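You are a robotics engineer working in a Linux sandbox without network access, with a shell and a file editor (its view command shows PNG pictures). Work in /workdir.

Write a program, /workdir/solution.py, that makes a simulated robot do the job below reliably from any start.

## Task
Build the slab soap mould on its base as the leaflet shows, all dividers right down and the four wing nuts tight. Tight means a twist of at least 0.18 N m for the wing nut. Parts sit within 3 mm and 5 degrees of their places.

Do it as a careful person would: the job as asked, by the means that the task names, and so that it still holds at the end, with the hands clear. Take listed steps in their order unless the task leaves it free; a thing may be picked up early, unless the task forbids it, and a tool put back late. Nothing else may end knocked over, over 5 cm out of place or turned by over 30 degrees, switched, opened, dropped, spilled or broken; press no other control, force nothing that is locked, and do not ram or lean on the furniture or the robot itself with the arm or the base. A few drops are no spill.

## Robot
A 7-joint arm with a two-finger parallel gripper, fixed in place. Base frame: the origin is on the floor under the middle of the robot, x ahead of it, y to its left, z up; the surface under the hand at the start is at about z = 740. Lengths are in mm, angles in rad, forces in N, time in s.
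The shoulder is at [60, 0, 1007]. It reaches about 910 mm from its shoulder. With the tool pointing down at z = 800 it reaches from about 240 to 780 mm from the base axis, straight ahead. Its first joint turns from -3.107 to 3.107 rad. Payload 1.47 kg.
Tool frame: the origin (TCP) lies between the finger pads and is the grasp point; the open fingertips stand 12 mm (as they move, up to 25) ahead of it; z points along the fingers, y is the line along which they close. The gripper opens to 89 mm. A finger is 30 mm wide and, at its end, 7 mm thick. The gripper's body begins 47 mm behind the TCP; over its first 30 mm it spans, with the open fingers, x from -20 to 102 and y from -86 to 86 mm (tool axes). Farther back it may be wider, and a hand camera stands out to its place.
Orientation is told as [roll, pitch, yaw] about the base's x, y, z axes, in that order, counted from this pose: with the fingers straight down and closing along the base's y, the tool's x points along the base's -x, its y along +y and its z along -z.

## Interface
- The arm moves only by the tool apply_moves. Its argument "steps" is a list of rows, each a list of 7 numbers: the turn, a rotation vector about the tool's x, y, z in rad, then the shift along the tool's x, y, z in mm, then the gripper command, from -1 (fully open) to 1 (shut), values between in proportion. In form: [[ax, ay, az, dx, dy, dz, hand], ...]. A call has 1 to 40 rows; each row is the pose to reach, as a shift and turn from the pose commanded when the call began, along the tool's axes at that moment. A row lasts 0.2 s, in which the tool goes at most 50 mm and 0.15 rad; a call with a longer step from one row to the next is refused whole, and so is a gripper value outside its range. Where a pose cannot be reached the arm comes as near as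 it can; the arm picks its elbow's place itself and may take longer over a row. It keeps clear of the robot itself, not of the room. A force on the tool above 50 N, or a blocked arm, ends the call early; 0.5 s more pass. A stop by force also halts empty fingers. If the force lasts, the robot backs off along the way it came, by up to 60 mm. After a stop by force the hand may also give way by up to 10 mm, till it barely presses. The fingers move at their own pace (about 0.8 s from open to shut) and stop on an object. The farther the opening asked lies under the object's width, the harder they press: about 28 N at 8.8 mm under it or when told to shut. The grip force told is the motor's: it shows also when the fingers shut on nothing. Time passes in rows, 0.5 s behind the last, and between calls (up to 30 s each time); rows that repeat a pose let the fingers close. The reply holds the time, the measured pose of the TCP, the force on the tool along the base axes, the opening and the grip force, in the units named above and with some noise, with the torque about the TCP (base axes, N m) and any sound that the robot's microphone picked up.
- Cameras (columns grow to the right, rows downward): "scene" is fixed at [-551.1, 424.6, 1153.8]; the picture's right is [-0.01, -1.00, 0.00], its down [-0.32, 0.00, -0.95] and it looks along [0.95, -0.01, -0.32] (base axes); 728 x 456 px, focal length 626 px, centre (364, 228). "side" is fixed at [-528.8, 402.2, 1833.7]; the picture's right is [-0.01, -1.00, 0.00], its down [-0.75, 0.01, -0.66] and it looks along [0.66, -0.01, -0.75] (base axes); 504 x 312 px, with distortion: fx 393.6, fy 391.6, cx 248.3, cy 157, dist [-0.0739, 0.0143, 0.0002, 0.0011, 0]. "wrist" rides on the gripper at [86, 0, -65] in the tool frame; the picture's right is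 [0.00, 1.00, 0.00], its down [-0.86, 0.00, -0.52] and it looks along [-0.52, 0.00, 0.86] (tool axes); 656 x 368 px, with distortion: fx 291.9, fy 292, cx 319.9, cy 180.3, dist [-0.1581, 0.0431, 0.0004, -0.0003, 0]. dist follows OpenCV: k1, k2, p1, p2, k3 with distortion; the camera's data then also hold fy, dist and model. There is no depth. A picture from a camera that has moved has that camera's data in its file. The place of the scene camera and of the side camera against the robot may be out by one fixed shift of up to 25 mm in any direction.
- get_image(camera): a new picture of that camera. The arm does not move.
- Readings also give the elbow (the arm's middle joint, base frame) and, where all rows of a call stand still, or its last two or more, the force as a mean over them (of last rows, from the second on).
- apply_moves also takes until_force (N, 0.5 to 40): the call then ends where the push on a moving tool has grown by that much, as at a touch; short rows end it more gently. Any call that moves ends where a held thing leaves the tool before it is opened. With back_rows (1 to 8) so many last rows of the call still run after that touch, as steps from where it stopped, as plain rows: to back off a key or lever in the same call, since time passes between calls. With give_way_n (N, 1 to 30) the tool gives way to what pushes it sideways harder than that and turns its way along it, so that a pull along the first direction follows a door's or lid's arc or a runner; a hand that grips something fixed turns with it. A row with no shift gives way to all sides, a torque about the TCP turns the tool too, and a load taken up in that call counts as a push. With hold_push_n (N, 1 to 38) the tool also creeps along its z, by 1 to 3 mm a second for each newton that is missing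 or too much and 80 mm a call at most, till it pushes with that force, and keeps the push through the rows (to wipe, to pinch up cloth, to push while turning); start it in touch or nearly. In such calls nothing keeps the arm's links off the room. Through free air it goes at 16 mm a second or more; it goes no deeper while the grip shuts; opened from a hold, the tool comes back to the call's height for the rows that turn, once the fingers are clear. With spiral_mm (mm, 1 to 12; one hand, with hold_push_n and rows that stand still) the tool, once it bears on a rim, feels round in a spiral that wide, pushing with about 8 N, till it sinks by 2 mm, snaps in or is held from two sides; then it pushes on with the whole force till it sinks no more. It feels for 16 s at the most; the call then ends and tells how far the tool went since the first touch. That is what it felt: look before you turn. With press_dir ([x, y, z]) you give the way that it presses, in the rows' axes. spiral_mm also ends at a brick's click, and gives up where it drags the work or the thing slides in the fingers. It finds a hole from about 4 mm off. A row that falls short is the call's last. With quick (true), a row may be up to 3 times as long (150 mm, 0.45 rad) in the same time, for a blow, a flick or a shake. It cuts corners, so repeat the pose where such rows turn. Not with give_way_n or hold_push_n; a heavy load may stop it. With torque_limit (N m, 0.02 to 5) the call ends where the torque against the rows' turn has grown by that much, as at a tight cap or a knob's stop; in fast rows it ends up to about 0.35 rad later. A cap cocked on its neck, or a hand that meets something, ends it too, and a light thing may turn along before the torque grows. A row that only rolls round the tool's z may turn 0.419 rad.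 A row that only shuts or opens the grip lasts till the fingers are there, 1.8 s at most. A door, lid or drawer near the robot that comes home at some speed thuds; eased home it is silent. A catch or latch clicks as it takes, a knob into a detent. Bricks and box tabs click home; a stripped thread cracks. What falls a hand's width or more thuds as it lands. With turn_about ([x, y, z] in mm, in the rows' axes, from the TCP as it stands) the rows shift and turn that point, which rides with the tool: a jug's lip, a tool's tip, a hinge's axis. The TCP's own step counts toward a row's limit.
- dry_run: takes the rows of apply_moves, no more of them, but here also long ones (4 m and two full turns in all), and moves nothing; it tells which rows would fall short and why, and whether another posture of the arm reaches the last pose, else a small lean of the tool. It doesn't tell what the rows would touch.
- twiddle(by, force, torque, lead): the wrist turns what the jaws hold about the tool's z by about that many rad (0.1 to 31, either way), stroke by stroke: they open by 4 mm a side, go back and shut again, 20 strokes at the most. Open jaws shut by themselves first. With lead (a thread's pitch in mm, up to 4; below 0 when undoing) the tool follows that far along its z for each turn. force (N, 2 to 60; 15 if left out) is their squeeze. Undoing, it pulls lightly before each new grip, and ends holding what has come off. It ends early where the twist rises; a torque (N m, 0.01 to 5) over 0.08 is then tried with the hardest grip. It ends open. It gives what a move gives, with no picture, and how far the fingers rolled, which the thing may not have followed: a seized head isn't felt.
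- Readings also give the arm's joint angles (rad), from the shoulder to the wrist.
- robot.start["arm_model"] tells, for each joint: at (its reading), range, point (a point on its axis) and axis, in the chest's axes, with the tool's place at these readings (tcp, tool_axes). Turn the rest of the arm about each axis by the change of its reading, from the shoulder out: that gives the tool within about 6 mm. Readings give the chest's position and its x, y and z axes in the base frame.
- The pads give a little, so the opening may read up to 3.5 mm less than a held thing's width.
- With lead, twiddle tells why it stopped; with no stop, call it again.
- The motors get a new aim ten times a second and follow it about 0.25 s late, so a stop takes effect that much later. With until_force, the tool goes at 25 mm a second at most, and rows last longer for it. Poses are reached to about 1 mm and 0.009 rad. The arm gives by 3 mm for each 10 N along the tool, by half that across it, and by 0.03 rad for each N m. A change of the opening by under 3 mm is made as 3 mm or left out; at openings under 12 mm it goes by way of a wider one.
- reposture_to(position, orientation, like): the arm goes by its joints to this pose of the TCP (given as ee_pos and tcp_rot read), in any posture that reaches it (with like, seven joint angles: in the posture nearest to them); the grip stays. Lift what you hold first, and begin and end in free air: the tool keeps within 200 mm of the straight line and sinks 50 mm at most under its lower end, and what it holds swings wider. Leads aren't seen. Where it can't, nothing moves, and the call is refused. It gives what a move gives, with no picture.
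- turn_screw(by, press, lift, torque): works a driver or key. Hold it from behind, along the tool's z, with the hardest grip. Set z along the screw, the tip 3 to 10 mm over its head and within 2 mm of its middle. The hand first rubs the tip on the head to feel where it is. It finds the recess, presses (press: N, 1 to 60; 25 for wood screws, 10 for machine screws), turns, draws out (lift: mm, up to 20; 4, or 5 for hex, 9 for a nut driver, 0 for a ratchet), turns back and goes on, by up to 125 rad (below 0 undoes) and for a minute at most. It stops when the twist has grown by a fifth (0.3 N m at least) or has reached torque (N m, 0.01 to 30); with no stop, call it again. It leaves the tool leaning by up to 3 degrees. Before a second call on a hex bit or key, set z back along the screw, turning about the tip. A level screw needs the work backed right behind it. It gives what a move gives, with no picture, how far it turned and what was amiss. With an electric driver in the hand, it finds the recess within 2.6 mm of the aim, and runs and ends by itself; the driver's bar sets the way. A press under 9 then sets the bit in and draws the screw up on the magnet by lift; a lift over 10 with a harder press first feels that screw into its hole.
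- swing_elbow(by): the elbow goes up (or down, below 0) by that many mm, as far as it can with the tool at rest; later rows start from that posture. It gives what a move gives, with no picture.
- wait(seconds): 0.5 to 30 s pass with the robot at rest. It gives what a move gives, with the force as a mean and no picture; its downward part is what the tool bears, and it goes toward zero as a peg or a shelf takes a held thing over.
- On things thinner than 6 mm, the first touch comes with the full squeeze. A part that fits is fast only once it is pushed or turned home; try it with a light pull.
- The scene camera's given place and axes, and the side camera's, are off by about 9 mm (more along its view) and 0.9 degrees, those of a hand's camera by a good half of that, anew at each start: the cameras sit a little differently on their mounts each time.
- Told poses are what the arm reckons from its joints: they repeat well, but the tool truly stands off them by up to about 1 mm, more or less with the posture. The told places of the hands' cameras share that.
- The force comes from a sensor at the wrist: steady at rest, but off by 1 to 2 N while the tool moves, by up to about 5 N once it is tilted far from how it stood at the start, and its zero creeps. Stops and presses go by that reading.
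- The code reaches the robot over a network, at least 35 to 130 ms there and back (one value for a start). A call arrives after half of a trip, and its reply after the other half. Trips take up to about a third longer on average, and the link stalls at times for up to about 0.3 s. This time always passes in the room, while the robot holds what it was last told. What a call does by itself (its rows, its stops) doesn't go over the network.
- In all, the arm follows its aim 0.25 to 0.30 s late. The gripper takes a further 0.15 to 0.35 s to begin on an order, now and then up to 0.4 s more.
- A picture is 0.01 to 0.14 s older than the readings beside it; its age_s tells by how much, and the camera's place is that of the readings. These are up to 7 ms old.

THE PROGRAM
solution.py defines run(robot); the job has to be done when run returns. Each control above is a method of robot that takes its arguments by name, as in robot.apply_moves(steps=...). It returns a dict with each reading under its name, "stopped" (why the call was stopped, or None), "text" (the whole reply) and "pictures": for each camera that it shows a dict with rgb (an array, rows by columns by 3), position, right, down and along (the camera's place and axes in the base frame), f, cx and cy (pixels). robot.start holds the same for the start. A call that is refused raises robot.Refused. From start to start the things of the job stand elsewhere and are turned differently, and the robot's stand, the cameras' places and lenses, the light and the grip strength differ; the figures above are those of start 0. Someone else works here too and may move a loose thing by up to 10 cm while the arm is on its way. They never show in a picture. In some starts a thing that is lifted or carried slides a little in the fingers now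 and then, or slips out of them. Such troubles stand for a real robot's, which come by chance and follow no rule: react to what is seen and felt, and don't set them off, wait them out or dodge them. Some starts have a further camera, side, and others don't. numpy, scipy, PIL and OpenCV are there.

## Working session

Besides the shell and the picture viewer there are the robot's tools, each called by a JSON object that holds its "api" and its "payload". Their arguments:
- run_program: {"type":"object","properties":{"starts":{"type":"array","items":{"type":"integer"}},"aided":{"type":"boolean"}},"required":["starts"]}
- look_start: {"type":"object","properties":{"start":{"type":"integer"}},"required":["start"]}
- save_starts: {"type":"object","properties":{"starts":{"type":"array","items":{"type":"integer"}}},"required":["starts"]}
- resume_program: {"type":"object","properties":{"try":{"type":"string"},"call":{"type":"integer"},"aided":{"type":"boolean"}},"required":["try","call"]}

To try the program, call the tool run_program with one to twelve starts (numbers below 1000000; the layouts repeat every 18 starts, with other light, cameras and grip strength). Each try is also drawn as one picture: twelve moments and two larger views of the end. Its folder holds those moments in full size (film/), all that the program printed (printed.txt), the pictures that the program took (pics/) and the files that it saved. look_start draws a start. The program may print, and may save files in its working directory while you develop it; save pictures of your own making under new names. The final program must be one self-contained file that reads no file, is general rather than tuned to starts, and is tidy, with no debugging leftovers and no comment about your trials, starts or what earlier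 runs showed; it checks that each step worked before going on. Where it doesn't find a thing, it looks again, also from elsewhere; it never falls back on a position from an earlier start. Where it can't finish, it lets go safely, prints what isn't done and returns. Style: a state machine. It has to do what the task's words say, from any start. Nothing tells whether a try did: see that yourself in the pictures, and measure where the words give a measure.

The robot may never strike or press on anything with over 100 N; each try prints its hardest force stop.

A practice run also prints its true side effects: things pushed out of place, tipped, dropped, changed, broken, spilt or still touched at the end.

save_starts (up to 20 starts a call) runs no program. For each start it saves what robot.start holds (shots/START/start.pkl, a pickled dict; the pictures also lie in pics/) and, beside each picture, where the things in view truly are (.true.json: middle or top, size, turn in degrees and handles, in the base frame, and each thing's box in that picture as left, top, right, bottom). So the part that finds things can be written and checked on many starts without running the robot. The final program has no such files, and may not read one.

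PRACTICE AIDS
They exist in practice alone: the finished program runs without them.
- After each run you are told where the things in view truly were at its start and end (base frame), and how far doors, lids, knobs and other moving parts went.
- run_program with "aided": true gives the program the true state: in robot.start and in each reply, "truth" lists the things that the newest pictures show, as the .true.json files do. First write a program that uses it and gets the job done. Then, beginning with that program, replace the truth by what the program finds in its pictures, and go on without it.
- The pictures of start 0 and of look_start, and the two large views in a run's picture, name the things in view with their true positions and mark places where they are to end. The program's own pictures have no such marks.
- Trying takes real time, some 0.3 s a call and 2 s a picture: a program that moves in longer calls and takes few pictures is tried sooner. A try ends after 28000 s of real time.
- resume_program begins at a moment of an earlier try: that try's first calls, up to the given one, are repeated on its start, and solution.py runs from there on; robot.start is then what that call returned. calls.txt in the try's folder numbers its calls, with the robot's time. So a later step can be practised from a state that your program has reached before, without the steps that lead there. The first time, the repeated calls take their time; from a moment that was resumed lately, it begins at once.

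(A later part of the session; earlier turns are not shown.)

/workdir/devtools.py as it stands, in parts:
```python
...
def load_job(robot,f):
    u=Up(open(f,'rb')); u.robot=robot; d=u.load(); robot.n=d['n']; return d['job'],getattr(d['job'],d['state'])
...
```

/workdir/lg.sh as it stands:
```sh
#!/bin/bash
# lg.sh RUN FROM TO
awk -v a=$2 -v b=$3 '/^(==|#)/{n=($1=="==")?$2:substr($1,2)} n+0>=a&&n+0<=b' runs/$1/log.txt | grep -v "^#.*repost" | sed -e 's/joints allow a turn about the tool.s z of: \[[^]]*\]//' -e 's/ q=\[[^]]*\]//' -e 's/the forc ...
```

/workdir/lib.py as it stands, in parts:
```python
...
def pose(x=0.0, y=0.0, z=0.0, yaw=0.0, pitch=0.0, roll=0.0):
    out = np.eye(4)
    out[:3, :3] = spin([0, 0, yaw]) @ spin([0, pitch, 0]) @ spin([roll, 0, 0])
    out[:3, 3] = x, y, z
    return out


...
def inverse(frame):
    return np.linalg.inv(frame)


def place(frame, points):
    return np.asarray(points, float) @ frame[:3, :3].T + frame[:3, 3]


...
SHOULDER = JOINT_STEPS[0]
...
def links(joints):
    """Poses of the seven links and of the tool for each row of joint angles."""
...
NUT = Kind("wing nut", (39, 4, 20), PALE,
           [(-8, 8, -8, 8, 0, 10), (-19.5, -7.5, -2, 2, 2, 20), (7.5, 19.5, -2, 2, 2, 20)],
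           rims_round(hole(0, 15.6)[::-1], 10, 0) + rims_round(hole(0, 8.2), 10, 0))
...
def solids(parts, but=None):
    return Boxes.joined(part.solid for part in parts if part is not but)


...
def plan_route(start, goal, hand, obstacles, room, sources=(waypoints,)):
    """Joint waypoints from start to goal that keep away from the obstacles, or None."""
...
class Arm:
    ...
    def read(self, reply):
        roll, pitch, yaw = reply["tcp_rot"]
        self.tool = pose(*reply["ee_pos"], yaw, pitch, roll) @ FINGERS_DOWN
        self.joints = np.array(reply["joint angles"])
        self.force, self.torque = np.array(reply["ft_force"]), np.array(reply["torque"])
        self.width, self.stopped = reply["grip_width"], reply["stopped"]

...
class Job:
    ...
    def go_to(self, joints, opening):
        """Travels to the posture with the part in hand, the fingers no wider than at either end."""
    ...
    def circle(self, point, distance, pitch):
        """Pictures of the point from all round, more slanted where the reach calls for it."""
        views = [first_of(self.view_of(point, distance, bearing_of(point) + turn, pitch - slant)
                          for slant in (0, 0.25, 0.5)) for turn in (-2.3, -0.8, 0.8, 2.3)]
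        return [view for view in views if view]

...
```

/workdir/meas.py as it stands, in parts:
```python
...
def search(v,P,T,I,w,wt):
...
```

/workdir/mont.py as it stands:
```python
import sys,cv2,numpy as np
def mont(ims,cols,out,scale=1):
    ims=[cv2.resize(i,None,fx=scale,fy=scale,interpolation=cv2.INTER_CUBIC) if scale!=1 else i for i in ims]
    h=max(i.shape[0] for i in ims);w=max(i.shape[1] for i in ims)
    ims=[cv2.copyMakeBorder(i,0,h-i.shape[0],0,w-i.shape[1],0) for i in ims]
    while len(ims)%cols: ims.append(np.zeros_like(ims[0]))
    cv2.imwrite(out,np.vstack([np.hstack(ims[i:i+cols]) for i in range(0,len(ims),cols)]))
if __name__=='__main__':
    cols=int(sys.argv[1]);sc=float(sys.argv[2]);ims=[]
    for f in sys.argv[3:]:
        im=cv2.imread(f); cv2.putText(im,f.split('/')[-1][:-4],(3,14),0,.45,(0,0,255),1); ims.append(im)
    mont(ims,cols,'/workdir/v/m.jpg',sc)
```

```bash
cd /workdir && cat > q54.py <<'E'
import glob,re,collections
st=collections.defaultdict(lambda:[0,0,[]])
ov=[]
for f in sorted(glob.glob('runs/0[2-9]*_start*/log.txt')):
    run=f.split('/')[1]
    if int(run[:3])<24: continue
    plan=None;cur=None;state=None
    for l in open(f):
        m=re.match(r'== (\d+) (\w+) (.*) t=',l)
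        if m: call,state,kind=m[1],m[2],m[3]
        if l.startswith('   PLAN'): plan=l
        if m and state=='grasp' and plan:
            cur=(kind,'aside' if 'aside' in plan else 'seat'); st[cur][0]+=1
        if cur and 'Setback' in l and ('left the' in l):
            st[cur][1]+=1;st[cur][2].append(run[:3]+'_'+run[9:]+':'+call+state[0]);cur=None
        if state=='sight_nut' and l.startswith('   nut '): ov.append(float(l.split()[-1]))
for k,v in sorted(st.items()): print(k,v)
import numpy as np
print(np.sort(ov)[:30],len(ov))
E
python3 q54.py
```

```text
('clamp bar', 'aside') [19, 0, []]
('clamp bar', 'seat') [25, 1, ['038_3:701g']]
('cross divider', 'aside') [22, 1, ['039_6:574s']]
('cross divider', 'seat') [57, 0, []]
('end board', 'aside') [15, 0, []]
('end board', 'seat') [8, 0, []]
('long divider', 'aside') [16, 0, []]
('long divider', 'seat') [18, 0, []]
('side board', 'aside') [43, 1, ['038_0:175c']]
('side board', 'seat') [4, 0, []]
('wing nut', 'aside') [139, 5, ['041_24:851g', '041_35:755c', '048_43:878c', '048_47:804c', '048_52:926c']]
[0.   0.59 0.6  0.63 0.74 0.75 0.76 0.76 0.77 0.78 0.78 0.79 0.79 0.79
 0.79 0.79 0.8  0.8  0.8  0.81 0.81 0.81 0.81 0.81 0.81 0.81 0.81 0.81
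 0.81 0.81] 170
```

```bash
cd /workdir && cat > q54.py <<'E'
import glob,re,collections
st=collections.defaultdict(lambda:[0,0,[]])
for f in sorted(glob.glob('runs/0[2-9]*_start*/log.txt')):
    run=f.split('/')[1]
    if int(run[:3])<24: continue
    plan='';cur=None;state=None
    for l in open(f):
        m=re.match(r'== (\d+) (\w+) (.*) t=',l)
        if m: call,state,kind=m[1],m[2],m[3]
        if m and state=='choose': plan=''
        if l.startswith('   PLAN'): plan=l
        if m and state=='grasp':
            cur=(kind,'aside' if 'aside' in plan else 'seat'); st[cur][0]+=1
        if cur and 'Setback' in l and ('left the' in l):
            st[cur][1]+=1;st[cur][2].append(run[:3]+'_'+run[9:]+':'+call+state[0]);cur=None
for k,v in sorted(st.items()): print(k,v)
E
python3 q54.py; cat devtools.py | head -120
```

```text
('clamp bar', 'aside') [3, 0, []]
('clamp bar', 'seat') [160, 4, ['036_25:367g', '036_25:445g', '037_6:148g', '038_3:701g']]
('cross divider', 'aside') [2, 1, ['039_6:574s']]
('cross divider', 'seat') [315, 6, ['033_5:222c', '033_5:265g', '033_6:375g', '033_8:238g', '036_16:359g', '048_43:276g']]
('end board', 'seat') [159, 2, ['029_4:141g', '033_6:169c']]
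('long divider', 'aside') [1, 0, []]
('long divider', 'seat') [174, 1, ['033_7:265g']]
('side board', 'aside') [36, 1, ['038_0:175c']]
('side board', 'seat') [205, 1, ['033_6:90g']]
('wing nut', 'aside') [75, 3, ['041_35:755c', '048_47:804c', '048_52:926c']]
('wing nut', 'seat') [353, 13, ['031_0:721c', '033_7:631g', '035_17:676g', '035_18:731c', '035_18:785c', '036_18:524g', '036_18:873c', '036_23:543c', '036_23:704c', '036_26:624c', '036_29:800c', '041_24:851g', '048_43:878c']]
# ================= dev only
import pickle, time, os, json, sys
np.set_printoptions(precision=2, suppress=True, linewidth=190)
KINDS={'mould base':BASE,'side board':SIDE,'end board':END,'long divider':LONG,'cross divider':CROSS,'clamp bar':BAR,'wing nut':NUT}
def parts_of(T):
    return [Part(KINDS[t['name']],pose(*t['centre'][:2],t['foot_top_z'][0],np.radians(t['yaw']+90*(t['name']=='clamp bar')))) for t in T if t['name'] in KINDS]
class Spy:
    def __init__(s,robot,verbose=True):
        s.r=robot; s.start=robot.start; s.Refused=robot.Refused; s.n=0; s.verbose=verbose; s.last=robot.start; s.t0=time.time()
    def __getattr__(s,name):
        f=getattr(s.r,name)
        def call(**k):
            s.n+=1; t=time.time()
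            try: r=f(**k)
            except s.Refused as e:
                print(f'#{s.n} {name} REFUSED {e}',np.round(k.get('position',0)),np.round(k.get('like',0),2),'from',s.last['joint angles']); raise
            if 'truth' in r: s.truth=r['truth']
            if name!='get_image': s.last=r
            if s.verbose and name not in('get_image','wait','dry_run'):
                o={a:b for a,b in k.items() if a not in('steps','position','orientation','like')}
                x=[l for l in r['text'].split('\n') if not any(l.startswith(a) for a in ('time_s','ee_pos','tcp_rot','ft_force','torque','grip_','joint angles','elbow','chest','mean force'))]
                print(f"#{s.n} {name[:6]} n={len(k.get('steps',[]))} {o or ''} t={r['time_s']:.0f} ({time.time()-t:.1f}) p={r['ee_pos']} r={r['tcp_rot']} F={r['ft_force']} M={r['torque']} w={r['grip_width']} {r['grip_force']} q={np.round(r['joint angles'],2)}",' '.join(x)[:300])
            return r
        return call
def fmt(f): return f'({f[0,3]:.2f},{f[1,3]:.2f},{f[2,3]:.2f} | {1000*spin_of(f).round(4)})'

def rel(a,b):
    d=inverse(a)@b; return f'[{d[0,3]:.2f} {d[1,3]:.2f} {d[2,3]:.2f} | '+' '.join(f'{1000*v:.0f}' for v in spin_of(d))+']'
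_fit=fit; LOUD=[False]
def fit(parts,views,others,spread,*a):
    f=parts[0].frame; r=_fit(parts,views,others,spread,*a)
    if LOUD[0] and (LOUD[0]==2 or not (spread is PLAY_SPREAD)): print(f'   fit {parts[0].kind.name}x{len(parts)} {r:.2f} {rel(f,parts[0].frame)}')
    return r
_ov=Patch.overlap
def ov(s,n):
    r=_ov(s,n)
    if LOUD[0]: print(f'   nut {"ULT"[[r is rest_of(n) for r in RESTS].index(True)]} {place(n.frame,[0,0,10])[:2]} {np.degrees(heading(n.frame)):.0f} {r:.2f}')
    return r
Patch.overlap=ov
class Pk(pickle.Pickler):
    def persistent_id(s,o):
        if isinstance(o,Kind): return o.name
        if isinstance(o,Spy): return 'robot'
class Up(pickle.Unpickler):
    def persistent_load(s,i): return s.robot if i=='robot' else {k.name:k for k in KINDS.values()}[i]
    def find_class(s,m,n): return globals()[n] if n in globals() and not m.startswith('numpy') else super().find_class(m,n)
def save_job(job,state):
    d={'job':job,'state':state.__name__,'n':job.robot.n}
    import sys,types
    m=sys.modules.setdefault(Job.__module__,types.ModuleType(Job.__module__))
    for k,v in globals().items():
        if isinstance(v,type) and v.__module__==Job.__module__: setattr(m,k,v)
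    Pk(open(f'job{job.robot.n:04d}_{state.__name__}.pkl','wb')).dump(d)
def load_job(robot,f):
    u=Up(open(f,'rb')); u.robot=robot; d=u.load(); robot.n=d['n']; return d['job'],getattr(d['job'],d['state'])
def nuts(robot): 
    T=robot.r.get_image(camera='scene').get('truth',[]) ; robot.n+=1
    return [(t['centre'],t['yaw'],t['tilt']) for t in T if t['name']=='wing nut']
def keep(v,name): pickle.dump(v.__dict__|{'lens':None,'hand':None},open(name+'.pkl','wb')); cv2.imwrite(name+'.png',v.rgb[...,::-1])

def pdesc(p,robot):
    c=p.middle; ts=[t for t in getattr(robot,'truth',[]) if t['name']==p.kind.name]; tilt=np.degrees(np.arccos(min(p.frame[2,2],1)))
    out=f'{p.kind.name} {c.round()} yaw {np.degrees(heading(p.frame)):.0f} tilt {tilt:.0f}'
    if ts:
        t=min(ts,key=lambda t:np.linalg.norm(t['centre']-c)); out+=f" | err {((t['centre']-c)@p.frame[:3,:3]).round(1)} tilt {t['tilt']}"
    return out
def tdesc(T,sc):
    t=T.part.frame@T.grip.tool; g=T.grip; tips=g.tool@pose(z=tip_reach(g.width)); e=T.goal@g.tool; a=lambda f:np.degrees(np.arccos(min(-f[2,2],1)))
    return f"|| w={g.width:.0f} tips={tips[:3,3].round()} dir={g.tool[:3,2].round(2)} tilt {a(t):.0f}->{a(e):.0f} {'SEAT' if T.seat is not None else 'aside '+str(place(inverse(sc.bench),T.goal[:3,3]).round())}"
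def drive(job,state,until=None,save=('choose','align','recover','carry')):
    robot=job.robot
    while state:
        T=job.transfer
        print('==',robot.n,state.__name__,T.part.kind.name if T else '',f"t={robot.last['time_s']:.0f} real={time.time()-robot.t0:.0f}",flush=True)
        if state.__name__=='recover': print('TRUTH',[(t['name'],t['centre'],t['yaw'],t['tilt']) for t in robot.r.get_image(camera='scene').get('truth',[])]); robot.n+=1
        if state.__name__ in save: save_job(job,state)
        if until and until(job,state): break
        LOUD[0]=state.__name__ not in('orient','survey'); robot.verbose=robot.loud=='all' or state.__name__ in robot.loud
        name=state.__name__; held=job.held
        if name=='align': f0=job.arm.tool@inverse(T.hold)
        state=job.step(state)
        if name=='choose' and job.transfer and state and (job.transfer.part.is_astray or job.transfer.seat is None): print('   PLAN',pdesc(job.transfer.part,robot),tdesc(job.transfer,job.scene))
        if name=='sight_fallen': print('   SEEN',pdesc(T.part,robot))
        if name=='survey': print('   FOUND',[pdesc(p,robot) for p in job.scene.loose if p.is_astray],{k.name[:4]:sum(p.kind is k for p in job.scene.loose)-len(job.scene.free_seats(k)) for k in SEATS})
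        if name=='align' and held and held.is_astray: print('   REFIT',pdesc(held,robot))
        if name=='align' and held:
            c=place(f0,[0,0,held.kind.size[2]/2]); ts=[t for t in getattr(robot,'truth',[]) if t['name']==held.kind.name]
            if ts:
                t=min(ts,key=lambda t:np.linalg.norm(t['centre']-c)); tilt=np.degrees(np.arccos(min(f0[2,2],1)))
                d=(t['centre']-c)@f0[:3,:3]
                print('   HELD',held.kind.name,'true-model',d.round(1),'tilt',t['tilt'],round(tilt,1),'SLID' if np.linalg.norm(d)>2.6 or abs(t['tilt']-tilt)>1.4 else '')
    return state
Spy.loud=()

import contextlib,traceback
@contextlib.contextmanager
def logged():
    with open('log.txt','w',buffering=1) as f, contextlib.redirect_stdout(f):
        try: yield
        except Exception: traceback.print_exc(file=f)

def forced_drop(job,rng,dist=None):
    """carries along the planned route and opens the fingers on the way"""
    arm,T=job.arm,job.transfer; got=[]
    real=arm.travel; arm.travel=lambda goal,hand,ob: got.append(plan_route(arm.joints,goal,hand,ob,30) or plan_route(arm.joints,goal,hand,ob,12))
    job.go_to(T.over_goal,0); del arm.travel
    Q=[arm.joints]
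    for a,b in zip([arm.joints]+got[0],got[0]):
        n=int(abs(b-a)@[25,25,25,20,10,10,8])+1; Q+=list(np.linspace(a,b,n+1)[1:])
    P=list(links(np.array(Q))[:,7])[1:]
    k=min(int(rng.uniform(0,1)**1.3*min(len(P),30)) if dist is None else int(dist*len(P)),len(P)-1,36)
    P=P[:k+3]; w=arm.width
    rows=[[*map(float,spin_of(inverse(arm.aim)@f)),*map(float,(inverse(arm.aim)@f)[:3,3]),1.0 if i<k else 1-2*(w+5)/WIDEST] for i,f in enumerate(P+P[-1:])]
    arm.read(job.robot.apply_moves(steps=rows)); arm.aim=arm.tool; arm.opening=w+5
    print('DROP',job.held.kind.name,'row',k,'of',len(Q),'at',(arm.tool@inverse(T.hold))[:3,3].round(),'from',T.origin[:3,3].round())
    arm.rest(1.5)
def truth_now(robot):
    robot.n+=1; return robot.r.get_image(camera='scene').get('truth',[])
```

```bash
cd /workdir && cat > q55.py <<'E'
import re,glob,ast,numpy as np
from lib import *
import lib
exec(open('devtools.py').read())
ev=['031_0:721c', '033_7:631g', '035_17:676g', '035_18:731c', '035_18:785c', '036_18:524g', '036_18:873c', '036_23:543c', '036_23:704c', '036_26:624c', '036_29:800c', '041_24:851g', '048_43:878c','041_35:755c', '048_47:804c', '048_52:926c']
for e in ev:
    r,c=e.split(':'); run=f'runs/{r[:3]}_start{r[4:]}'; call=int(c[:-1])
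    L=open(run+'/log.txt').read().split('\n')
    i=max(k for k,l in enumerate(L) if l.startswith(f'== {call} '))
    j=next(k for k in range(i,len(L)) if L[k].startswith('TRUTH'))
    T=ast.literal_eval(L[j][6:])
    nuts=[(t[1],t[3]) for t in T if t[0]=='wing nut' and abs(t[1][2]-837)>3]
    ps=[re.search(r'p=(\[[^\]]*\])',l)[1] for l in L[i-3:j+2] if ' p=[' in l]
    fin=[l for l in L if 'mould is built' in l]
    print(e,ps[-3:],nuts,'OK' if fin else 'not finished')
E
python3 q55.py
```

```text
031_0:721c ['[470.6, 129.2, 832.1]', '[483.7, 169.6, 852.6]', '[482.2, 162.3, 847.2]'] [] not finished
033_7:631g ['[426.4, 128.1, 775.6]', '[426.7, 128.1, 828.4]', '[426.7, 128.1, 828.4]'] [([425.0, 97.0, 746.0], 119), ([471.0, 69.0, 748.0], 90), ([498.0, 188.0, 750.0], 0)] OK
035_17:676g ['[532.1, 28.7, 768.4]', '[531.9, 28.8, 831.2]', '[531.8, 28.8, 831.2]'] [] OK
035_18:731c ['[484.4, 134.6, 840.6]', '[484.6, 135.1, 840.6]', '[484.5, 135.0, 840.5]'] [] OK
035_18:785c ['[493.1, 163.7, 829.9]', '[471.8, 164.8, 828.8]', '[472.0, 164.7, 829.0]'] [] OK
036_18:524g ['[485.2, 134.7, 776.2]', '[485.2, 134.3, 838.8]', '[485.1, 134.3, 838.8]'] [([378.0, 73.0, 748.0], 90), ([477.0, 86.0, 746.0], 119)] not finished
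036_18:873c ['[546.3, 88.4, 829.5]', '[412.1, 114.6, 937.7]', '[412.0, 114.5, 937.7]'] [] not finished
036_23:543c ['[284.7, -287.1, 840.7]', '[377.6, -178.7, 840.8]', '[377.5, -179.0, 840.7]'] [([324.0, -370.0, 748.0], 90)] OK
036_23:704c ['[403.3, -236.2, 841.1]', '[398.0, -243.8, 881.6]', '[395.5, -247.5, 882.2]'] [([434.0, -238.0, 746.0], 119)] OK
036_26:624c ['[516.9, 174.8, 840.7]', '[489.3, 232.9, 857.1]', '[489.6, 232.2, 856.8]'] [([448.0, 279.0, 748.0], 90), ([587.0, 181.0, 750.0], 0), ([495.0, 220.0, 750.0], 0)] OK
036_29:800c ['[493.3, 144.0, 831.8]', '[466.9, 182.2, 933.8]', '[466.9, 182.1, 933.8]'] [] OK
041_24:851g ['[453.2, 177.9, 775.1]', '[452.8, 177.6, 840.4]', '[452.9, 177.6, 840.4]'] [([544.0, 100.0, 746.0], 119)] OK
048_43:878c ['[442.2, 158.4, 866.5]', '[464.9, 360.1, 903.8]', '[463.5, 358.8, 903.2]'] [] OK
041_35:755c ['[473.8, 91.8, 830.3]', '[450.3, 66.3, 814.8]', '[451.5, 65.6, 815.5]'] [] OK
048_47:804c ['[466.4, 70.2, 819.8]', '[469.4, 82.0, 819.7]', '[470.3, 80.1, 819.9]'] [] not finished
048_52:926c ['[383.4, 223.5, 812.8]', '[403.4, 213.8, 814.5]', '[403.7, 215.1, 814.5]'] [([347.0, -20.0, 199.0], 97)] not finished
```

```bash
cd /workdir && cat src/20_kinematics.py && python3 build.py lib && cat > q56.py <<'E'
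import glob,sys,collections
exec(open('lib.py').read()); exec(open('devtools.py').read())
class R:
    start=None;Refused=Exception;n=0
def route_of(job):
    arm,T=job.arm,job.transfer; got=[]
    arm.travel=lambda goal,hand,ob: got.append(plan_route(arm.joints,goal,hand,ob,30) or plan_route(arm.joints,goal,hand,ob,12))
    arm.set_opening=lambda o:None
    job.go_to(T.over_goal,0)
    Q=[arm.joints]
    for a,b in zip([arm.joints]+got[0],got[0]):
        n=int(abs(b-a)@[25,25,25,20,10,10,8])+1; Q+=list(np.linspace(a,b,n+1)[1:])
    P=links(np.array(Q))[:,7]@inverse(T.hold)@pose(z=T.part.kind.size[2]/2)
    return place(inverse(job.scene.bench),P[:,:3,3]),len(got[0])
if __name__=='__main__':
  st=collections.defaultdict(list)
  for f in sorted(glob.glob('runs/048_start*/job*_carry.pkl')):
    job,_=load_job(R(),f); T=job.transfer
    P,n=route_of(job)
    edge=np.minimum(-P[:,0],P[:,1])
    st[T.part.kind.name,T.seat is None].append((edge[0],edge[-1],edge.min(),P[:,2].max(),n))
  for k,v in st.items():
    v=np.array(v); print(k,len(v),'start',np.percentile(v[:,0],[0,25,50]).round(),'end',np.percentile(v[:,1],[0,25,50]).round(),'min',np.percentile(v[:,2],[0,10,25,50]).round(),'zmax',np.percentile(v[:,3],[50,90,100]).round(),'n',v[:,4].mean().round(1))
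E
time python3 q56.py
```

```text
# ---------------------------------------------------------------- the arm's build

FINGERS_DOWN = pose(pitch=math.pi)
CAMERA_IN_TOOL = np.array([[0, -0.8562, -0.5166, 86.3], [1, 0, 0, 0],
                           [0, -0.5166, 0.8562, -65.4], [0, 0, 0, 1.0]])
WIDEST = 88.8
JOINT_STEPS = np.array([[60, 0, 1007], [0, 0, 0], [0, 0, 293], [52.5, 0, 0],
                        [-77.5, 0, 342.5], [0, 0, 0], [-76, 0, 97]], float)
TOOL_ON_FLANGE = pose(z=149.8, yaw=math.pi)
SHOULDER = JOINT_STEPS[0]
LOWEST = np.array([-3.054, -2.024, -3.054, -0.052, -3.054, -1.658, -3.054])
HIGHEST = np.array([3.054, 2.059, 3.054, 3.159, 3.054, 3.106, 3.054])
SWINGS = (0.0, -0.35, 0.35, -0.8, 0.8)
# Balls that cover the links: link, middle in that link's frame, radius.
LINK_BALLS = [(2, (0, 0, -140), 70), (2, (10, 0, -60), 70), (3, (0, 0, 0), 92),
              (3, (-60, 0, 70), 70), (4, (0, 0, -200), 55), (4, (0, 0, -140), 55),
              (4, (0, 0, -75), 64), (5, (0, 0, 0), 72), (6, (0, 0, -95), 56),
              (6, (0, 0, -45), 50), (6, (0, 0, 5), 46)]


def links(joints):
    """Poses of the seven links and of the tool for each row of joint angles."""
    joints = np.atleast_2d(joints)
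    out = np.empty((len(joints), 8, 4, 4))
    frame = np.eye(4)
    for k in range(7):
        step = np.tile(np.eye(4), (len(joints), 1, 1))
        a, b = (2, 0) if k % 2 else (0, 1)
        step[:, a, a] = step[:, b, b] = np.cos(joints[:, k])
        step[:, b, a] = np.sin(joints[:, k])
        step[:, a, b] = -step[:, b, a]
        step[:, :3, 3] = JOINT_STEPS[k]
        out[:, k] = frame = frame @ step
    out[:, 7] = frame @ TOOL_ON_FLANGE
    return out


def solve_joints(tools, joints, rounds=25):
    """Joint angles for the tool poses, keeping the third joint; and which rows got there."""
    joints = np.array(joints, float)
    for _ in range(rounds):
        chain = links(joints)
        miss = np.c_[(tools[:, :3, 3] - chain[:, 7, :3, 3]) / 300,
                     spin_of(tools[:, :3, :3] @ chain[:, 7, :3, :3].transpose(0, 2, 1))]
        axes = np.stack([chain[:, k, :3, 1 if k % 2 else 2] for k in range(7)], 1)
        arms = (chain[:, 7:, :3, 3] - chain[:, :7, :3, 3]) / 300
        slopes = np.concatenate([np.cross(axes, arms), axes], 2)
        slopes[:, 2] = 0
        normal = slopes @ slopes.transpose(0, 2, 1) + 1e-4 * np.eye(7)
        change = np.linalg.solve(normal, slopes @ miss[..., None])[..., 0]
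        joints += change / np.maximum(1, abs(change).max(1, keepdims=True) / 0.4)
        joints[:, 3] = np.maximum(joints[:, 3], 0.5)
    joints[:, 4::2] = wrap(joints[:, 4::2])
    inside = (joints > LOWEST + 0.12) & (joints < HIGHEST - 0.12)
    return joints, inside.all(1) & (np.linalg.norm(miss, axis=1) < 1e-3) & (joints[:, 3] > 0.6)


def postures(tools, swing):
    """Elbow-up joint angles for the tool poses with the third joint at swing."""
    tools = np.reshape(tools, (-1, 4, 4))
    wrist = tools[:, :3, 3] - 247 * tools[:, :3, 2] - SHOULDER
    bearing = np.arctan2(wrist[:, 1], wrist[:, 0])
    seed = np.tile([0, 0.3, 0, 1.6, 0, 1.2, 0.0], (len(tools), 1))
    seed[:, 2] = swing
    seed[:, 0] = bearing - 0.7 * seed[:, 2]
    seed[:, 6] = bearing - np.arctan2(tools[:, 1, 1], tools[:, 0, 1]) - math.pi / 2
    return solve_joints(tools, seed)


def tip_reach(opening):
    """How far the fingertips stand ahead of the TCP."""
    return math.sqrt(55 ** 2 - (35.5 - (WIDEST - opening) / 2) ** 2) - 30.0


def finger_boxes(opening):
    tip, half = tip_reach(opening), opening / 2
    spans = []
    for side in (-1, 1):
        spans += [(-15, 15, side * half, side * (half + 6.5), tip - 11, tip),
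                  (-15, 15, side * half, side * (half + 12.5), tip - 45, tip - 11),
                  (-15, 15, side * half, side * (half + 28), tip - 65, tip - 45)]
    return Boxes.spanning(*spans)


def hand_boxes(opening):
    wide = 50 + 36 * opening / WIDEST
    body = Boxes.spanning((-20, 20, -wide, wide, -90, -40), (-36, 36, -50, 50, -140, -50),
                          (-54, -36, -25, 25, -120, -78), (68, 110, -22, 22, -102, -58),
                          (30, 80, -12, 12, -135, -85))
    return Boxes.joined([finger_boxes(opening), body])


def clearance(joints, hand, obstacles):
    """Least gap between the arm, with the given boxes on its tool, and the obstacles."""
    chain = links(joints)
    count = len(chain)
    balls = np.stack([chain[:, link] @ pose(*middle) for link, middle, _ in LINK_BALLS], 1)
    radii = np.tile([ball[2] for ball in LINK_BALLS], count)
    arm = Boxes(balls, np.zeros((len(radii), 3)), radii)
    return np.minimum(arm.gaps(obstacles).reshape(count, -1).min(1),
                      hand.at(chain[:, 7]).gaps(obstacles).reshape(count, -1).min(1))


('side board', False) 24 start [ 20. 203. 221.] end [136. 193. 260.] min [ 20. 169. 175. 194.] zmax [191. 224. 264.] n 2.4
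('end board', False) 25 start [126. 186. 213.] end [216. 255. 268.] min [126. 143. 180. 213.] zmax [183. 210. 233.] n 2.5
('long divider', False) 25 start [43. 68. 77.] end [197. 238. 257.] min [43. 54. 68. 77.] zmax [225. 253. 446.] n 2.8
('cross divider', False) 48 start [106. 140. 172.] end [220. 257. 273.] min [106. 130. 140. 172.] zmax [205. 261. 261.] n 3.0
('clamp bar', False) 24 start [41. 63. 88.] end [216. 258. 272.] min [41. 44. 63. 88.] zmax [172. 193. 197.] n 2.2
('wing nut', False) 47 start [45. 59. 89.] end [127. 183. 222.] min [45. 51. 59. 89.] zmax [174. 209. 355.] n 1.8
('wing nut', True) 35 start [16. 35. 50.] end [58. 61. 90.] min [-17.  10.  24.  35.] zmax [ 95. 132. 357.] n 1.7
('end board', True) 1 start [259. 259. 259.] end [296. 296. 296.] min [259. 259. 259. 259.] zmax [183. 183. 183.] n 2.0
('clamp bar', True) 1 start [91. 91. 91.] end [60. 60. 60.] min [60. 60. 60. 60.] zmax [72. 72. 72.] n 1.0
('long divider', True) 1 start [224. 224. 224.] end [69. 69. 69.] min [68. 68. 68. 68.] zmax [201. 201. 201.] n 3.0
real	1m59.721s
user	1m57.925s
sys	0m1.053s
```

```bash
cd /workdir && cat > q57.py <<'E'
exec(open('q56.py').read().split("if __name__")[0])
def draw(job,P=None,s=0.45):
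    im=np.full((330,520,3),255,np.uint8); sc=job.scene; Bi=inverse(sc.bench)
    px=lambda p:np.int32(np.c_[(p[:,0]+1000)*s,(560-p[:,1])*s])
    cv2.polylines(im,[px(np.array([[-1000,0],[0,0],[0,560]]))],False,(0,0,0),1)
    for B,c in((sc.clutter,(200,200,200)),(sc.leaflet,(200,220,250)),(sc.rack,(0,160,255)),(solids(sc.mould),(30,90,160)),(solids(sc.loose),(0,160,0))):
        for f,h,k in zip(B.frames,B.halves,B.skins):
            C=place(Bi@f,np.array(list(itertools.product((-1,1),repeat=3)))*(h+k))
            cv2.fillConvexPoly(im,cv2.convexHull(px(C)),c)
    sh=place(Bi,SHOULDER[None]); 
    for r in (430,600): cv2.circle(im,tuple(map(int,px(sh)[0])),int(r*s),(255,150,150),1)
    if P is not None: cv2.polylines(im,[px(P)],False,(0,0,255),1); cv2.circle(im,tuple(map(int,px(P)[-1])),3,(0,0,255))
    return im
if __name__=='__main__':
  from mont import mont
  ims=[]
  for d in sorted(glob.glob('runs/048_start*')):
    for f in sorted(glob.glob(d+'/job*_carry.pkl'))[12:]:
        job,_=load_job(R(),f); T=job.transfer
        if T.part.kind is NUT and T.seat is None and abs(T.goal[2,2]-T.origin[2,2])>0.3:
            im=draw(job,route_of(job)[0]); cv2.putText(im,f[5:-10],(3,320),0,.45,(0,0,255),1); ims.append(im); break
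  mont(ims[:9],3,'v/m.jpg',0.85)
E
time python3 q57.py
```

```text
real	0m8.140s
user	0m8.036s
sys	0m0.229s
```

View /workdir/v/m.jpg

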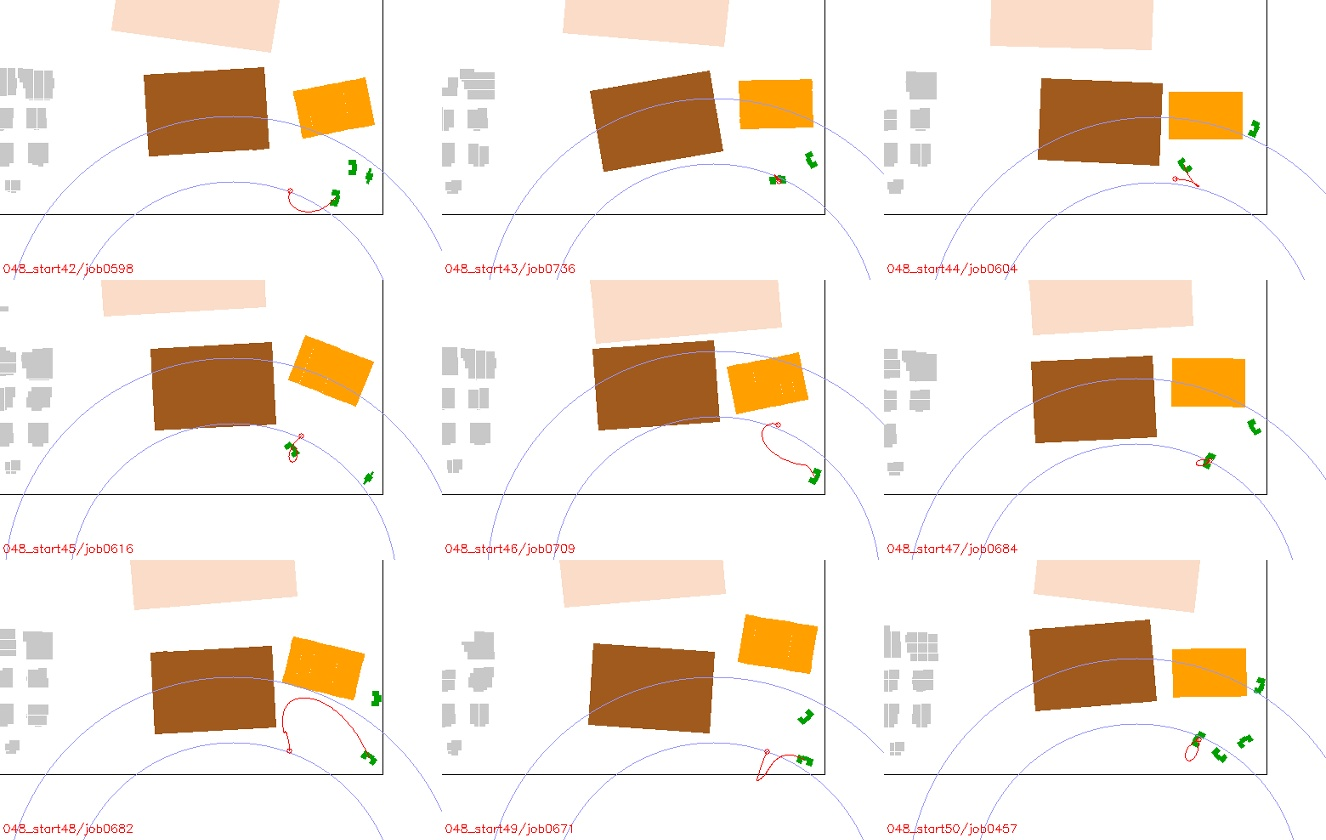

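```bash
cd /workdir && cp -r src src_v9 && cat ed.py && cat src/50_finding.py
```

```text
def sub(f,a,b):
    import glob
    f=glob.glob(f'/workdir/src/{f}*.py')[0] if f.isdigit() else f
    s=open(f).read(); assert s.count(a)==1,(f,a,s.count(a)); open(f,'w').write(s.replace(a,b))
def cut(f,a,b,new):
    import glob
    f=glob.glob(f'/workdir/src/{f}*.py')[0] if f.isdigit() else f
    s=open(f).read(); assert s.count(a)==1,(f,a,s.count(a)); i=s.index(a); j=s.index(b,i) if b else len(s); open(f,'w').write(s[:i]+new+s[j:])
# ---------------------------------------------------------------- finding things

BENCH_DEPTH = 700.0
BENCH_SPAN = 1100.0
RELIEF_CELL = 3.0
WALL_GAP = 18.0


def balance_on_brightest(views):
    """Sets a first white balance: the brighter pixels are mostly wall, paper and base."""
    light = np.concatenate([view.light[::3, ::3].reshape(-1, 3) for view in views])
    total = light.sum(1)
    views[0].lens.gain /= np.median(light[total > np.percentile(total, 70)], 0)


def bench_colour(view):
    """Mask of the pixels that have the blue of the bench."""
    red, green, blue = np.moveaxis(cv2.GaussianBlur(view.light, (0, 0), 0.8) + 0.004, -1, 0)
    return (blue > 1.75 * red) & (blue > 1.3 * green) & (blue > 0.03)


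def level_grid(frame, x0, x1, y0, y1, cell, height=0.0):
    """Points of a level grid in the frame; its columns run along x and its rows along y."""
    x, y = np.meshgrid(np.arange(x0, x1, cell), np.arange(y0, y1, cell))
    return place(frame, np.dstack([x, y, np.full_like(x, height)]))


def find_bench(views):
    """Pose of the bench: origin at its near right corner, x to the right, y to the back."""
    grid = level_grid(pose(z=TABLE), -400, 1150, -700, 1150, 3.0)
    seen = np.array([view.at(bench_colour(view), grid) for view in views])
    blue = (np.nan_to_num(seen) > 0.5).any(0)
    blue = ndimage.binary_opening(blue, iterations=2)
    labels, _ = ndimage.label(ndimage.binary_dilation(blue, iterations=8))
    sizes = np.bincount(labels[blue], minlength=2)
    if sizes.max() < 3000:
        raise Setback("the bench is not to be seen")
    points = grid[blue & (labels == sizes.argmax())][:, :2]
    best = (0, None)
    for yaw in np.radians(np.arange(-180, 45, 0.5)):
        depth = points @ [-math.sin(yaw), math.cos(yaw)]
        before = np.cumsum(np.bincount(np.int32(np.maximum(depth, 0) / 2), minlength=350))
        sharpness = before[56:350] - 1.3 * before[50:344]
        if sharpness.max() > best[0]:
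            right = np.sort(points @ [math.cos(yaw), math.sin(yaw)])[-10]
            front = 2 * (51 + sharpness.argmax())
            best = (sharpness.max(), pose(z=TABLE, yaw=yaw) @ pose(right, front))
    return best[1]


def aimed_at(point, distance, yaw, pitch):
    """Tool pose whose camera looks at the point; the camera stands out towards yaw.

    The pitch swings the fingertips towards the camera's side: at 0.54 it looks straight down.
    """
    tool = pose(yaw=yaw + math.pi, pitch=pitch) @ FINGERS_DOWN
    camera = tool @ CAMERA_IN_TOOL
    return pose(*(point - distance * camera[:3, 2] - camera[:3, 3])) @ tool


def blend(views, values, grid):
    """The mean of the views' values at a level grid; steep and near views count most."""
    total, weights = 0.0, 1e-12
    for view, value in zip(views, values):
        way = view.eye - grid
        weight = np.isfinite(value) * (300 * way[..., 2] / (way ** 2).sum(-1)) ** 6
        total, weights = total + np.nan_to_num(value) * weight, weights + weight
    return np.float32(np.where(weights > 1e-6, total / weights, np.nan))


def top_view(views, tint, grid):
    """What the views show at a level grid, under a tint; NaN where none shows it."""
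    return blend(views, (view.at(view.tinted(tint), grid) for view in views), grid)


def oblongs(image, length, width, band, count):
    """The likeliest places of a bright oblong in an image: (column, row, angle), best first."""
    side = int(np.hypot(*image.shape))
    middle = np.array(image.shape[::-1]) / 2
    image = np.nan_to_num(image, nan=np.nanmedian(image))
    found = []
    for angle in np.arange(-math.pi / 2, math.pi / 2, min(0.04, 3.5 / length)):
        turn = spin([0, 0, angle])[:2, :2]
        back = np.c_[turn, middle - turn @ [side / 2, side / 2]]
        turned = cv2.warpAffine(image, back, (side, side), borderMode=cv2.BORDER_REPLICATE,
                                flags=cv2.INTER_LINEAR | cv2.WARP_INVERSE_MAP)
        along = cv2.blur(turned, (int(length / 3) | 1, 1))
        across = cv2.blur(turned, (1, int(width * 0.8) | 1))
        along = np.tanh(4 * (np.roll(along, -band, 0) - np.roll(along, band, 0)))
        across = np.tanh(4 * (np.roll(across, -band - 1, 1) - np.roll(across, band + 1, 1)))
        steps = [-sign * np.roll(along, (-sign * round(width / 2), round(k * length / 3)), (0, 1))
                 for sign in (-1, 1) for k in (-1, 0, 1)]
        steps += [-sign * np.roll(across, -sign * round(length / 2), 1) for sign in (-1, 1)]
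        score = np.minimum.reduce(steps) + sum(steps) / 8
        for _ in range(count):
            _, best, _, (x, y) = cv2.minMaxLoc(score)
            found.append((best, *(back @ [x, y, 1]), angle))
            cv2.circle(score, (x, y), int(width / 2 + 8), -9.0, -1)
    picked = []
    for _, x, y, angle in sorted(found, reverse=True):
        if len(picked) < count and all(math.hypot(x - a, y - b) > width / 2 + 8
                                       for a, b, _ in picked):
            picked.append((x, y, angle))
    return picked


def face_grooves(part, views):
    """Turns a board's pose round if the pictures show its grooves on the other side."""
    grooves = CROSS_GROOVES + (-END_GROOVE, END_GROOVE) if part.kind is SIDE else LONG_GROOVES
    inset = part.kind.size[1] / 2 - 2
    spots = place(part.frame, [[(x, y, 50) for x in grooves] for y in (inset, -inset)])
    grooved, plain = top_view(views, WOOD.tint, spots)
    if np.nansum(grooved - plain) > 0:
        part.frame = part.frame @ pose(yaw=math.pi)


def candidates(kind, count, views, area):
    """Rough places of parts of a kind in an area, given as (pose, x0, x1, y0, y1)."""
    frame, x0, x1, y0, y1 = area
    length, width, height = kind.size
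    foot, height = (RACK_FLOOR, 46.0) if kind in DIVIDERS else (0.0, height)
    cell = min(max(width / 6, 1.0), 4.0 if kind is BASE else 2.0)
    grid = level_grid(frame, x0, x1, y0, y1, cell, foot + height)
    image = top_view(views, kind.material.tint, grid)
    if not np.isfinite(image).any():
        return []
    return [Part(kind, frame @ pose(x0 + column * cell, y0 + row * cell, foot, angle))
            for column, row, angle in oblongs(image, length / cell, width / cell, 2, count)]


def find_base(views, area):
    """Finds the base, and learns from it how the wrist camera sits and what is white."""
    lens = views[0].lens
    for base in candidates(BASE, 3, views, area):
        fit([base], views, NOTHING, on_table(6, 0.015))
        calibrate([base], views, (8, 5, 3, 2, 1.2))
        if fit([base], views, NOTHING, on_table(1, 0.005)) > 0.7:
            plate = level_grid(base.frame, -110, 110, -70, 70, 10, PLATE)
            lens.gain /= [np.nanmedian(top_view(views, tint, plate)) for tint in np.eye(3)]
            return base
        lens.mount = np.eye(4)
    raise Setback("the base is not to be seen")


def share_of_top(part, views, masks):
    """The share of the part's top that lies in the masks, one for each view."""
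    kind = part.kind
    top = place(part.frame, kind.points + kind.inward * min(kind.size[1] / 2, 5))[None]
    inside = blend(views, (view.at(mask, top) for view, mask in zip(views, masks)), top)
    return (inside > 0.5).sum() / max(np.isfinite(inside).sum(), inside.size / 4)


def find_parts(kind, count, views, area, known):
    """Looks for up to so many parts of a kind besides the known ones."""
    rated = []
    for part in candidates(kind, count + 4, views, area):
        if kind in (SIDE, END):
            fit([part], views, solids(known), on_table(2, 0.015))
            face_grooves(part, views)
        rated.append((fit([part], views, solids(known), on_table(2, 0.015)), part))
    parts, coloured = [], [view.likeness(kind.material) > 0.4 for view in views]
    for share, part in sorted(rated, key=lambda pair: -pair[0]):
        is_free = part.solid.gaps(solids([*known, *parts])).min() > -1.5
        if share > 0.5 and is_free and share_of_top(part, views, coloured) > 0.9:
            parts.append(part)
    return parts[:count]


def relief(views, bench):
    """A grid over the bench, and the heights under which no view sees through to its blue."""
    grid = level_grid(bench, -BENCH_SPAN, -10, 12, BENCH_DEPTH - 20, RELIEF_CELL)
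    clear = [ndimage.binary_erosion(bench_colour(view)) & ~view.cover(view.hand) for view in views]
    heights = np.zeros(grid.shape[:2])
    solid = np.argwhere(heights == 0)
    for height in range(2, 280, 8):
        for view, mask in zip(views, clear):
            pixels = view.project(grid[tuple(solid.T)] + UP * height)
            free = view.shows(pixels)
            free[free] = mask[tuple(np.int32(np.round(pixels[free])).T[::-1])]
            solid = solid[~free]
        heights[tuple(solid.T)] = height + 8
    return grid, heights


def leaflet_at(points, bench):
    """The leaning leaflet's boxes, if the footprint has its long straight front edge."""
    x, y = place(inverse(bench), points)[:, :2].T
    columns = np.int32(np.round((x - x.min()) / RELIEF_CELL))
    front = ndimage.minimum(y, columns, np.arange(columns.max() + 1))
    if not 380 < len(front) * RELIEF_CELL < 520:
        return None
    along = x.min() + RELIEF_CELL * np.arange(len(front))
    slope = np.median(front[50:-15] - front[15:-50]) / (35 * RELIEF_CELL)
    line = np.median(front - slope * along) + slope * along
    on_line = np.flatnonzero(abs(front - line) < 6)
    if len(on_line) < 0.6 * len(front):
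        return None
    first, last = on_line[[0, -1]]
    foot = bench @ pose(along[first], line[first], yaw=math.atan(slope), roll=math.radians(62))
    width = max(math.hypot(along[last] - along[first], line[last] - line[first]), 420)
    return Boxes.spanning((0, width, 0, 305, -120, 0)).at(foot)


def columns_over(points, heights, bench):
    """Upright boxes, side by side, round a thing of unknown shape."""
    local = place(inverse(bench), points)[:, :2]
    tiles = np.floor((local - local.max(0)) / 27 - 1e-6)
    spans = []
    for tile in np.unique(tiles, axis=0):
        inside = (tiles == tile).all(1)
        (x0, y0), (x1, y1) = local[inside].min(0), local[inside].max(0)
        if np.linalg.norm(points[inside][0, :2] - SHOULDER[:2]) < 950:
            spans.append((x0, x1, y0, y1, 0, np.percentile(heights[inside], 90)))
    return Boxes.spanning(*spans).at(bench)


def footprint(boxes, grid, margin):
    """Mask of the grid's points that lie under the boxes or within the margin of them."""
    mask = np.zeros(grid.shape[:2], bool)
    for frame, half in zip(boxes.frames, boxes.halves):
        level = inverse(pose(*frame[:3, 3], heading(frame)))
        extent = abs(level @ frame)[:2, :3] @ half
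        mask |= (abs(place(level, grid)[..., :2]) < extent + margin).all(-1)
    return mask


def other_things(views, bench, known):
    """Boxes round the leaflet, and round whatever else stands besides the known boxes."""
    grid, heights = relief(views, bench)
    unknown = (heights > 0) & ~footprint(known, grid, 16)
    labels, count = ndimage.label(ndimage.binary_opening(unknown, iterations=2))
    leaflets, clutter = [], []
    for label in range(1, count + 1):
        points, tops = grid[labels == label], heights[labels == label]
        is_small = np.ptp(points, axis=0).max() < 60 and np.median(tops) < 30
        is_thin = ndimage.distance_transform_edt(labels == label).max() * RELIEF_CELL <= 12
        is_wall = place(inverse(bench), points)[:, 0].min() > -60
        if is_small or is_thin or is_wall:
            continue
        leaflet = np.median(tops) > 50 and leaflet_at(points, bench)
        if leaflet:
            leaflets.append(leaflet)
        else:
            clutter.append(columns_over(points, tops, bench))
    return Boxes.joined(leaflets), Boxes.joined(clutter)
```

```bash
cd /workdir && ./lg.sh 048_start47 916 1090 200 | grep -v "^#" | cut -c1-200; cat > q58.py <<'E'
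exec(open('q57.py').read().split("if __name__=='__main__':\n  from")[0])
from mont import mont
ims=[]
for n in ('0859','0916','1065'):
    job,_=load_job(R(),f'runs/048_start47/job{n}_choose.pkl'); ims.append(draw(job)); print([place(inverse(job.scene.bench),p.middle).round() for p in job.scene.loose])
mont(ims,3,'v/m.jpg',0.85)
E
python3 q58.py
```

```text
== 916 choose wing nut t=1553 real=1240
   PLAN wing nut [ -2. 696. 748.] yaw -140 tilt 90 | err [ -28.4   89.  -295.2] tilt 0 || w=39 tips=[ 0. -5.  6.] dir=[ 0. -1. -0.] tilt 0->0 aside [-590.   59.    8.]
== 916 sight wing nut t=1553 real=1242
== 916 sight_nut wing nut t=1553 real=1242
   nut T [  2.15 711.1 ] -67 0.59
Setback in sight_nut: the wing nut is not where it was
== 920 recover wing nut t=1577 real=1249
TRUTH [('mould base', [368.0, 464.0, 791.0], -42.0, 0), ('side board', [308.0, 397.0, 787.0], -42.0, 0), ('end board', [453.0, 386.0, 787.0], 48.0, 0), ('clamp bar', [269.0, 553.0, 819.0], 138.0, 0), 
== 924 survey wing nut t=1586 real=1251
   FOUND [] {'side': 0, 'end ': 0, 'long': 0, 'cros': 0, 'clam': 0, 'wing': -1}
== 970 choose wing nut t=1642 real=1296
Setback in choose: no wing nut is to be seen
   PLAN wing nut [ -2. 696. 748.] yaw -140 tilt 90 | err [ -28.4   89.  -295.2] tilt 0 || w=39 tips=[ 0. -5.  6.] dir=[ 0. -1. -0.] tilt 0->0 aside [-590.   59.    8.]
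== 970 recover wing nut t=1642 real=1296
TRUTH [('mould base', [368.0, 464.0, 791.0], -42.0, 0), ('side board', [308.0, 397.0, 787.0], -42.0, 0), ('end board', [453.0, 386.0, 787.0], 48.0, 0), ('clamp bar', [269.0, 553.0, 819.0], 138.0, 0), 
== 973 survey wing nut t=1668 real=1302
   FOUND [] {'side': 0, 'end ': 0, 'long': 0, 'cros': 0, 'clam': 0, 'wing': -1}
== 1017 choose wing nut t=1722 real=1344
Setback in choose: no wing nut is to be seen
   PLAN wing nut [ -2. 696. 748.] yaw -140 tilt 90 | err [ -28.4   89.  -295.2] tilt 0 || w=39 tips=[ 0. -5.  6.] dir=[ 0. -1. -0.] tilt 0->0 aside [-590.   59.    8.]
== 1017 recover wing nut t=1722 real=1344
TRUTH [('mould base', [368.0, 464.0, 791.0], -42.0, 0), ('side board', [308.0, 397.0, 787.0], -42.0, 0), ('end board', [453.0, 386.0, 787.0], 48.0, 0), ('clamp bar', [269.0, 553.0, 819.0], 138.0, 0), 
== 1020 survey wing nut t=1746 real=1350
   FOUND [] {'side': 0, 'end ': 0, 'long': 0, 'cros': 0, 'clam': 0, 'wing': 0}
== 1065 choose wing nut t=1800 real=1389
   PLAN wing nut [-26. 700. 748.] yaw 118 tilt 90 | err [-299.1   89.   105.5] tilt 0 || w=39 tips=[ 0. -5.  6.] dir=[ 0. -1. -0.] tilt 0->0 aside [-593.   53.    8.]
== 1065 sight wing nut t=1800 real=1392
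== 1065 sight_nut wing nut t=1800 real=1392
   nut L [  2.91 711.28] -69 0.63
== 1072 choose wing nut t=1835 real=1401
   PLAN wing nut [  3. 711. 748.] yaw -69 tilt 90 | err [ 282.4   89.  -114.1] tilt 0 || w=39 tips=[ 0. -3. 11.] dir=[ 0.   -0.98 -0.17] tilt 10->58 aside [-600.   60.    6.]
== 1072 approach wing nut t=1835 real=1404
   nut L [  2.91 711.28] -69 0.55
== 1079 grasp wing nut t=1848 real=1409
Setback in grasp: the fingers met something by the wing nut
== 1081 recover wing nut t=1851 real=1410
TRUTH [('mould base', [368.0, 464.0, 791.0], -42.0, 0), ('side board', [308.0, 397.0, 787.0], -42.0, 0), ('end board', [453.0, 386.0, 787.0], 48.0, 0), ('clamp bar', [269.0, 553.0, 819.0], 138.0, 0), 
[array([-899.,  135.,    8.])]
[array([-877.,  151.,    8.])]
[array([-897.,  136.,    8.])]
```

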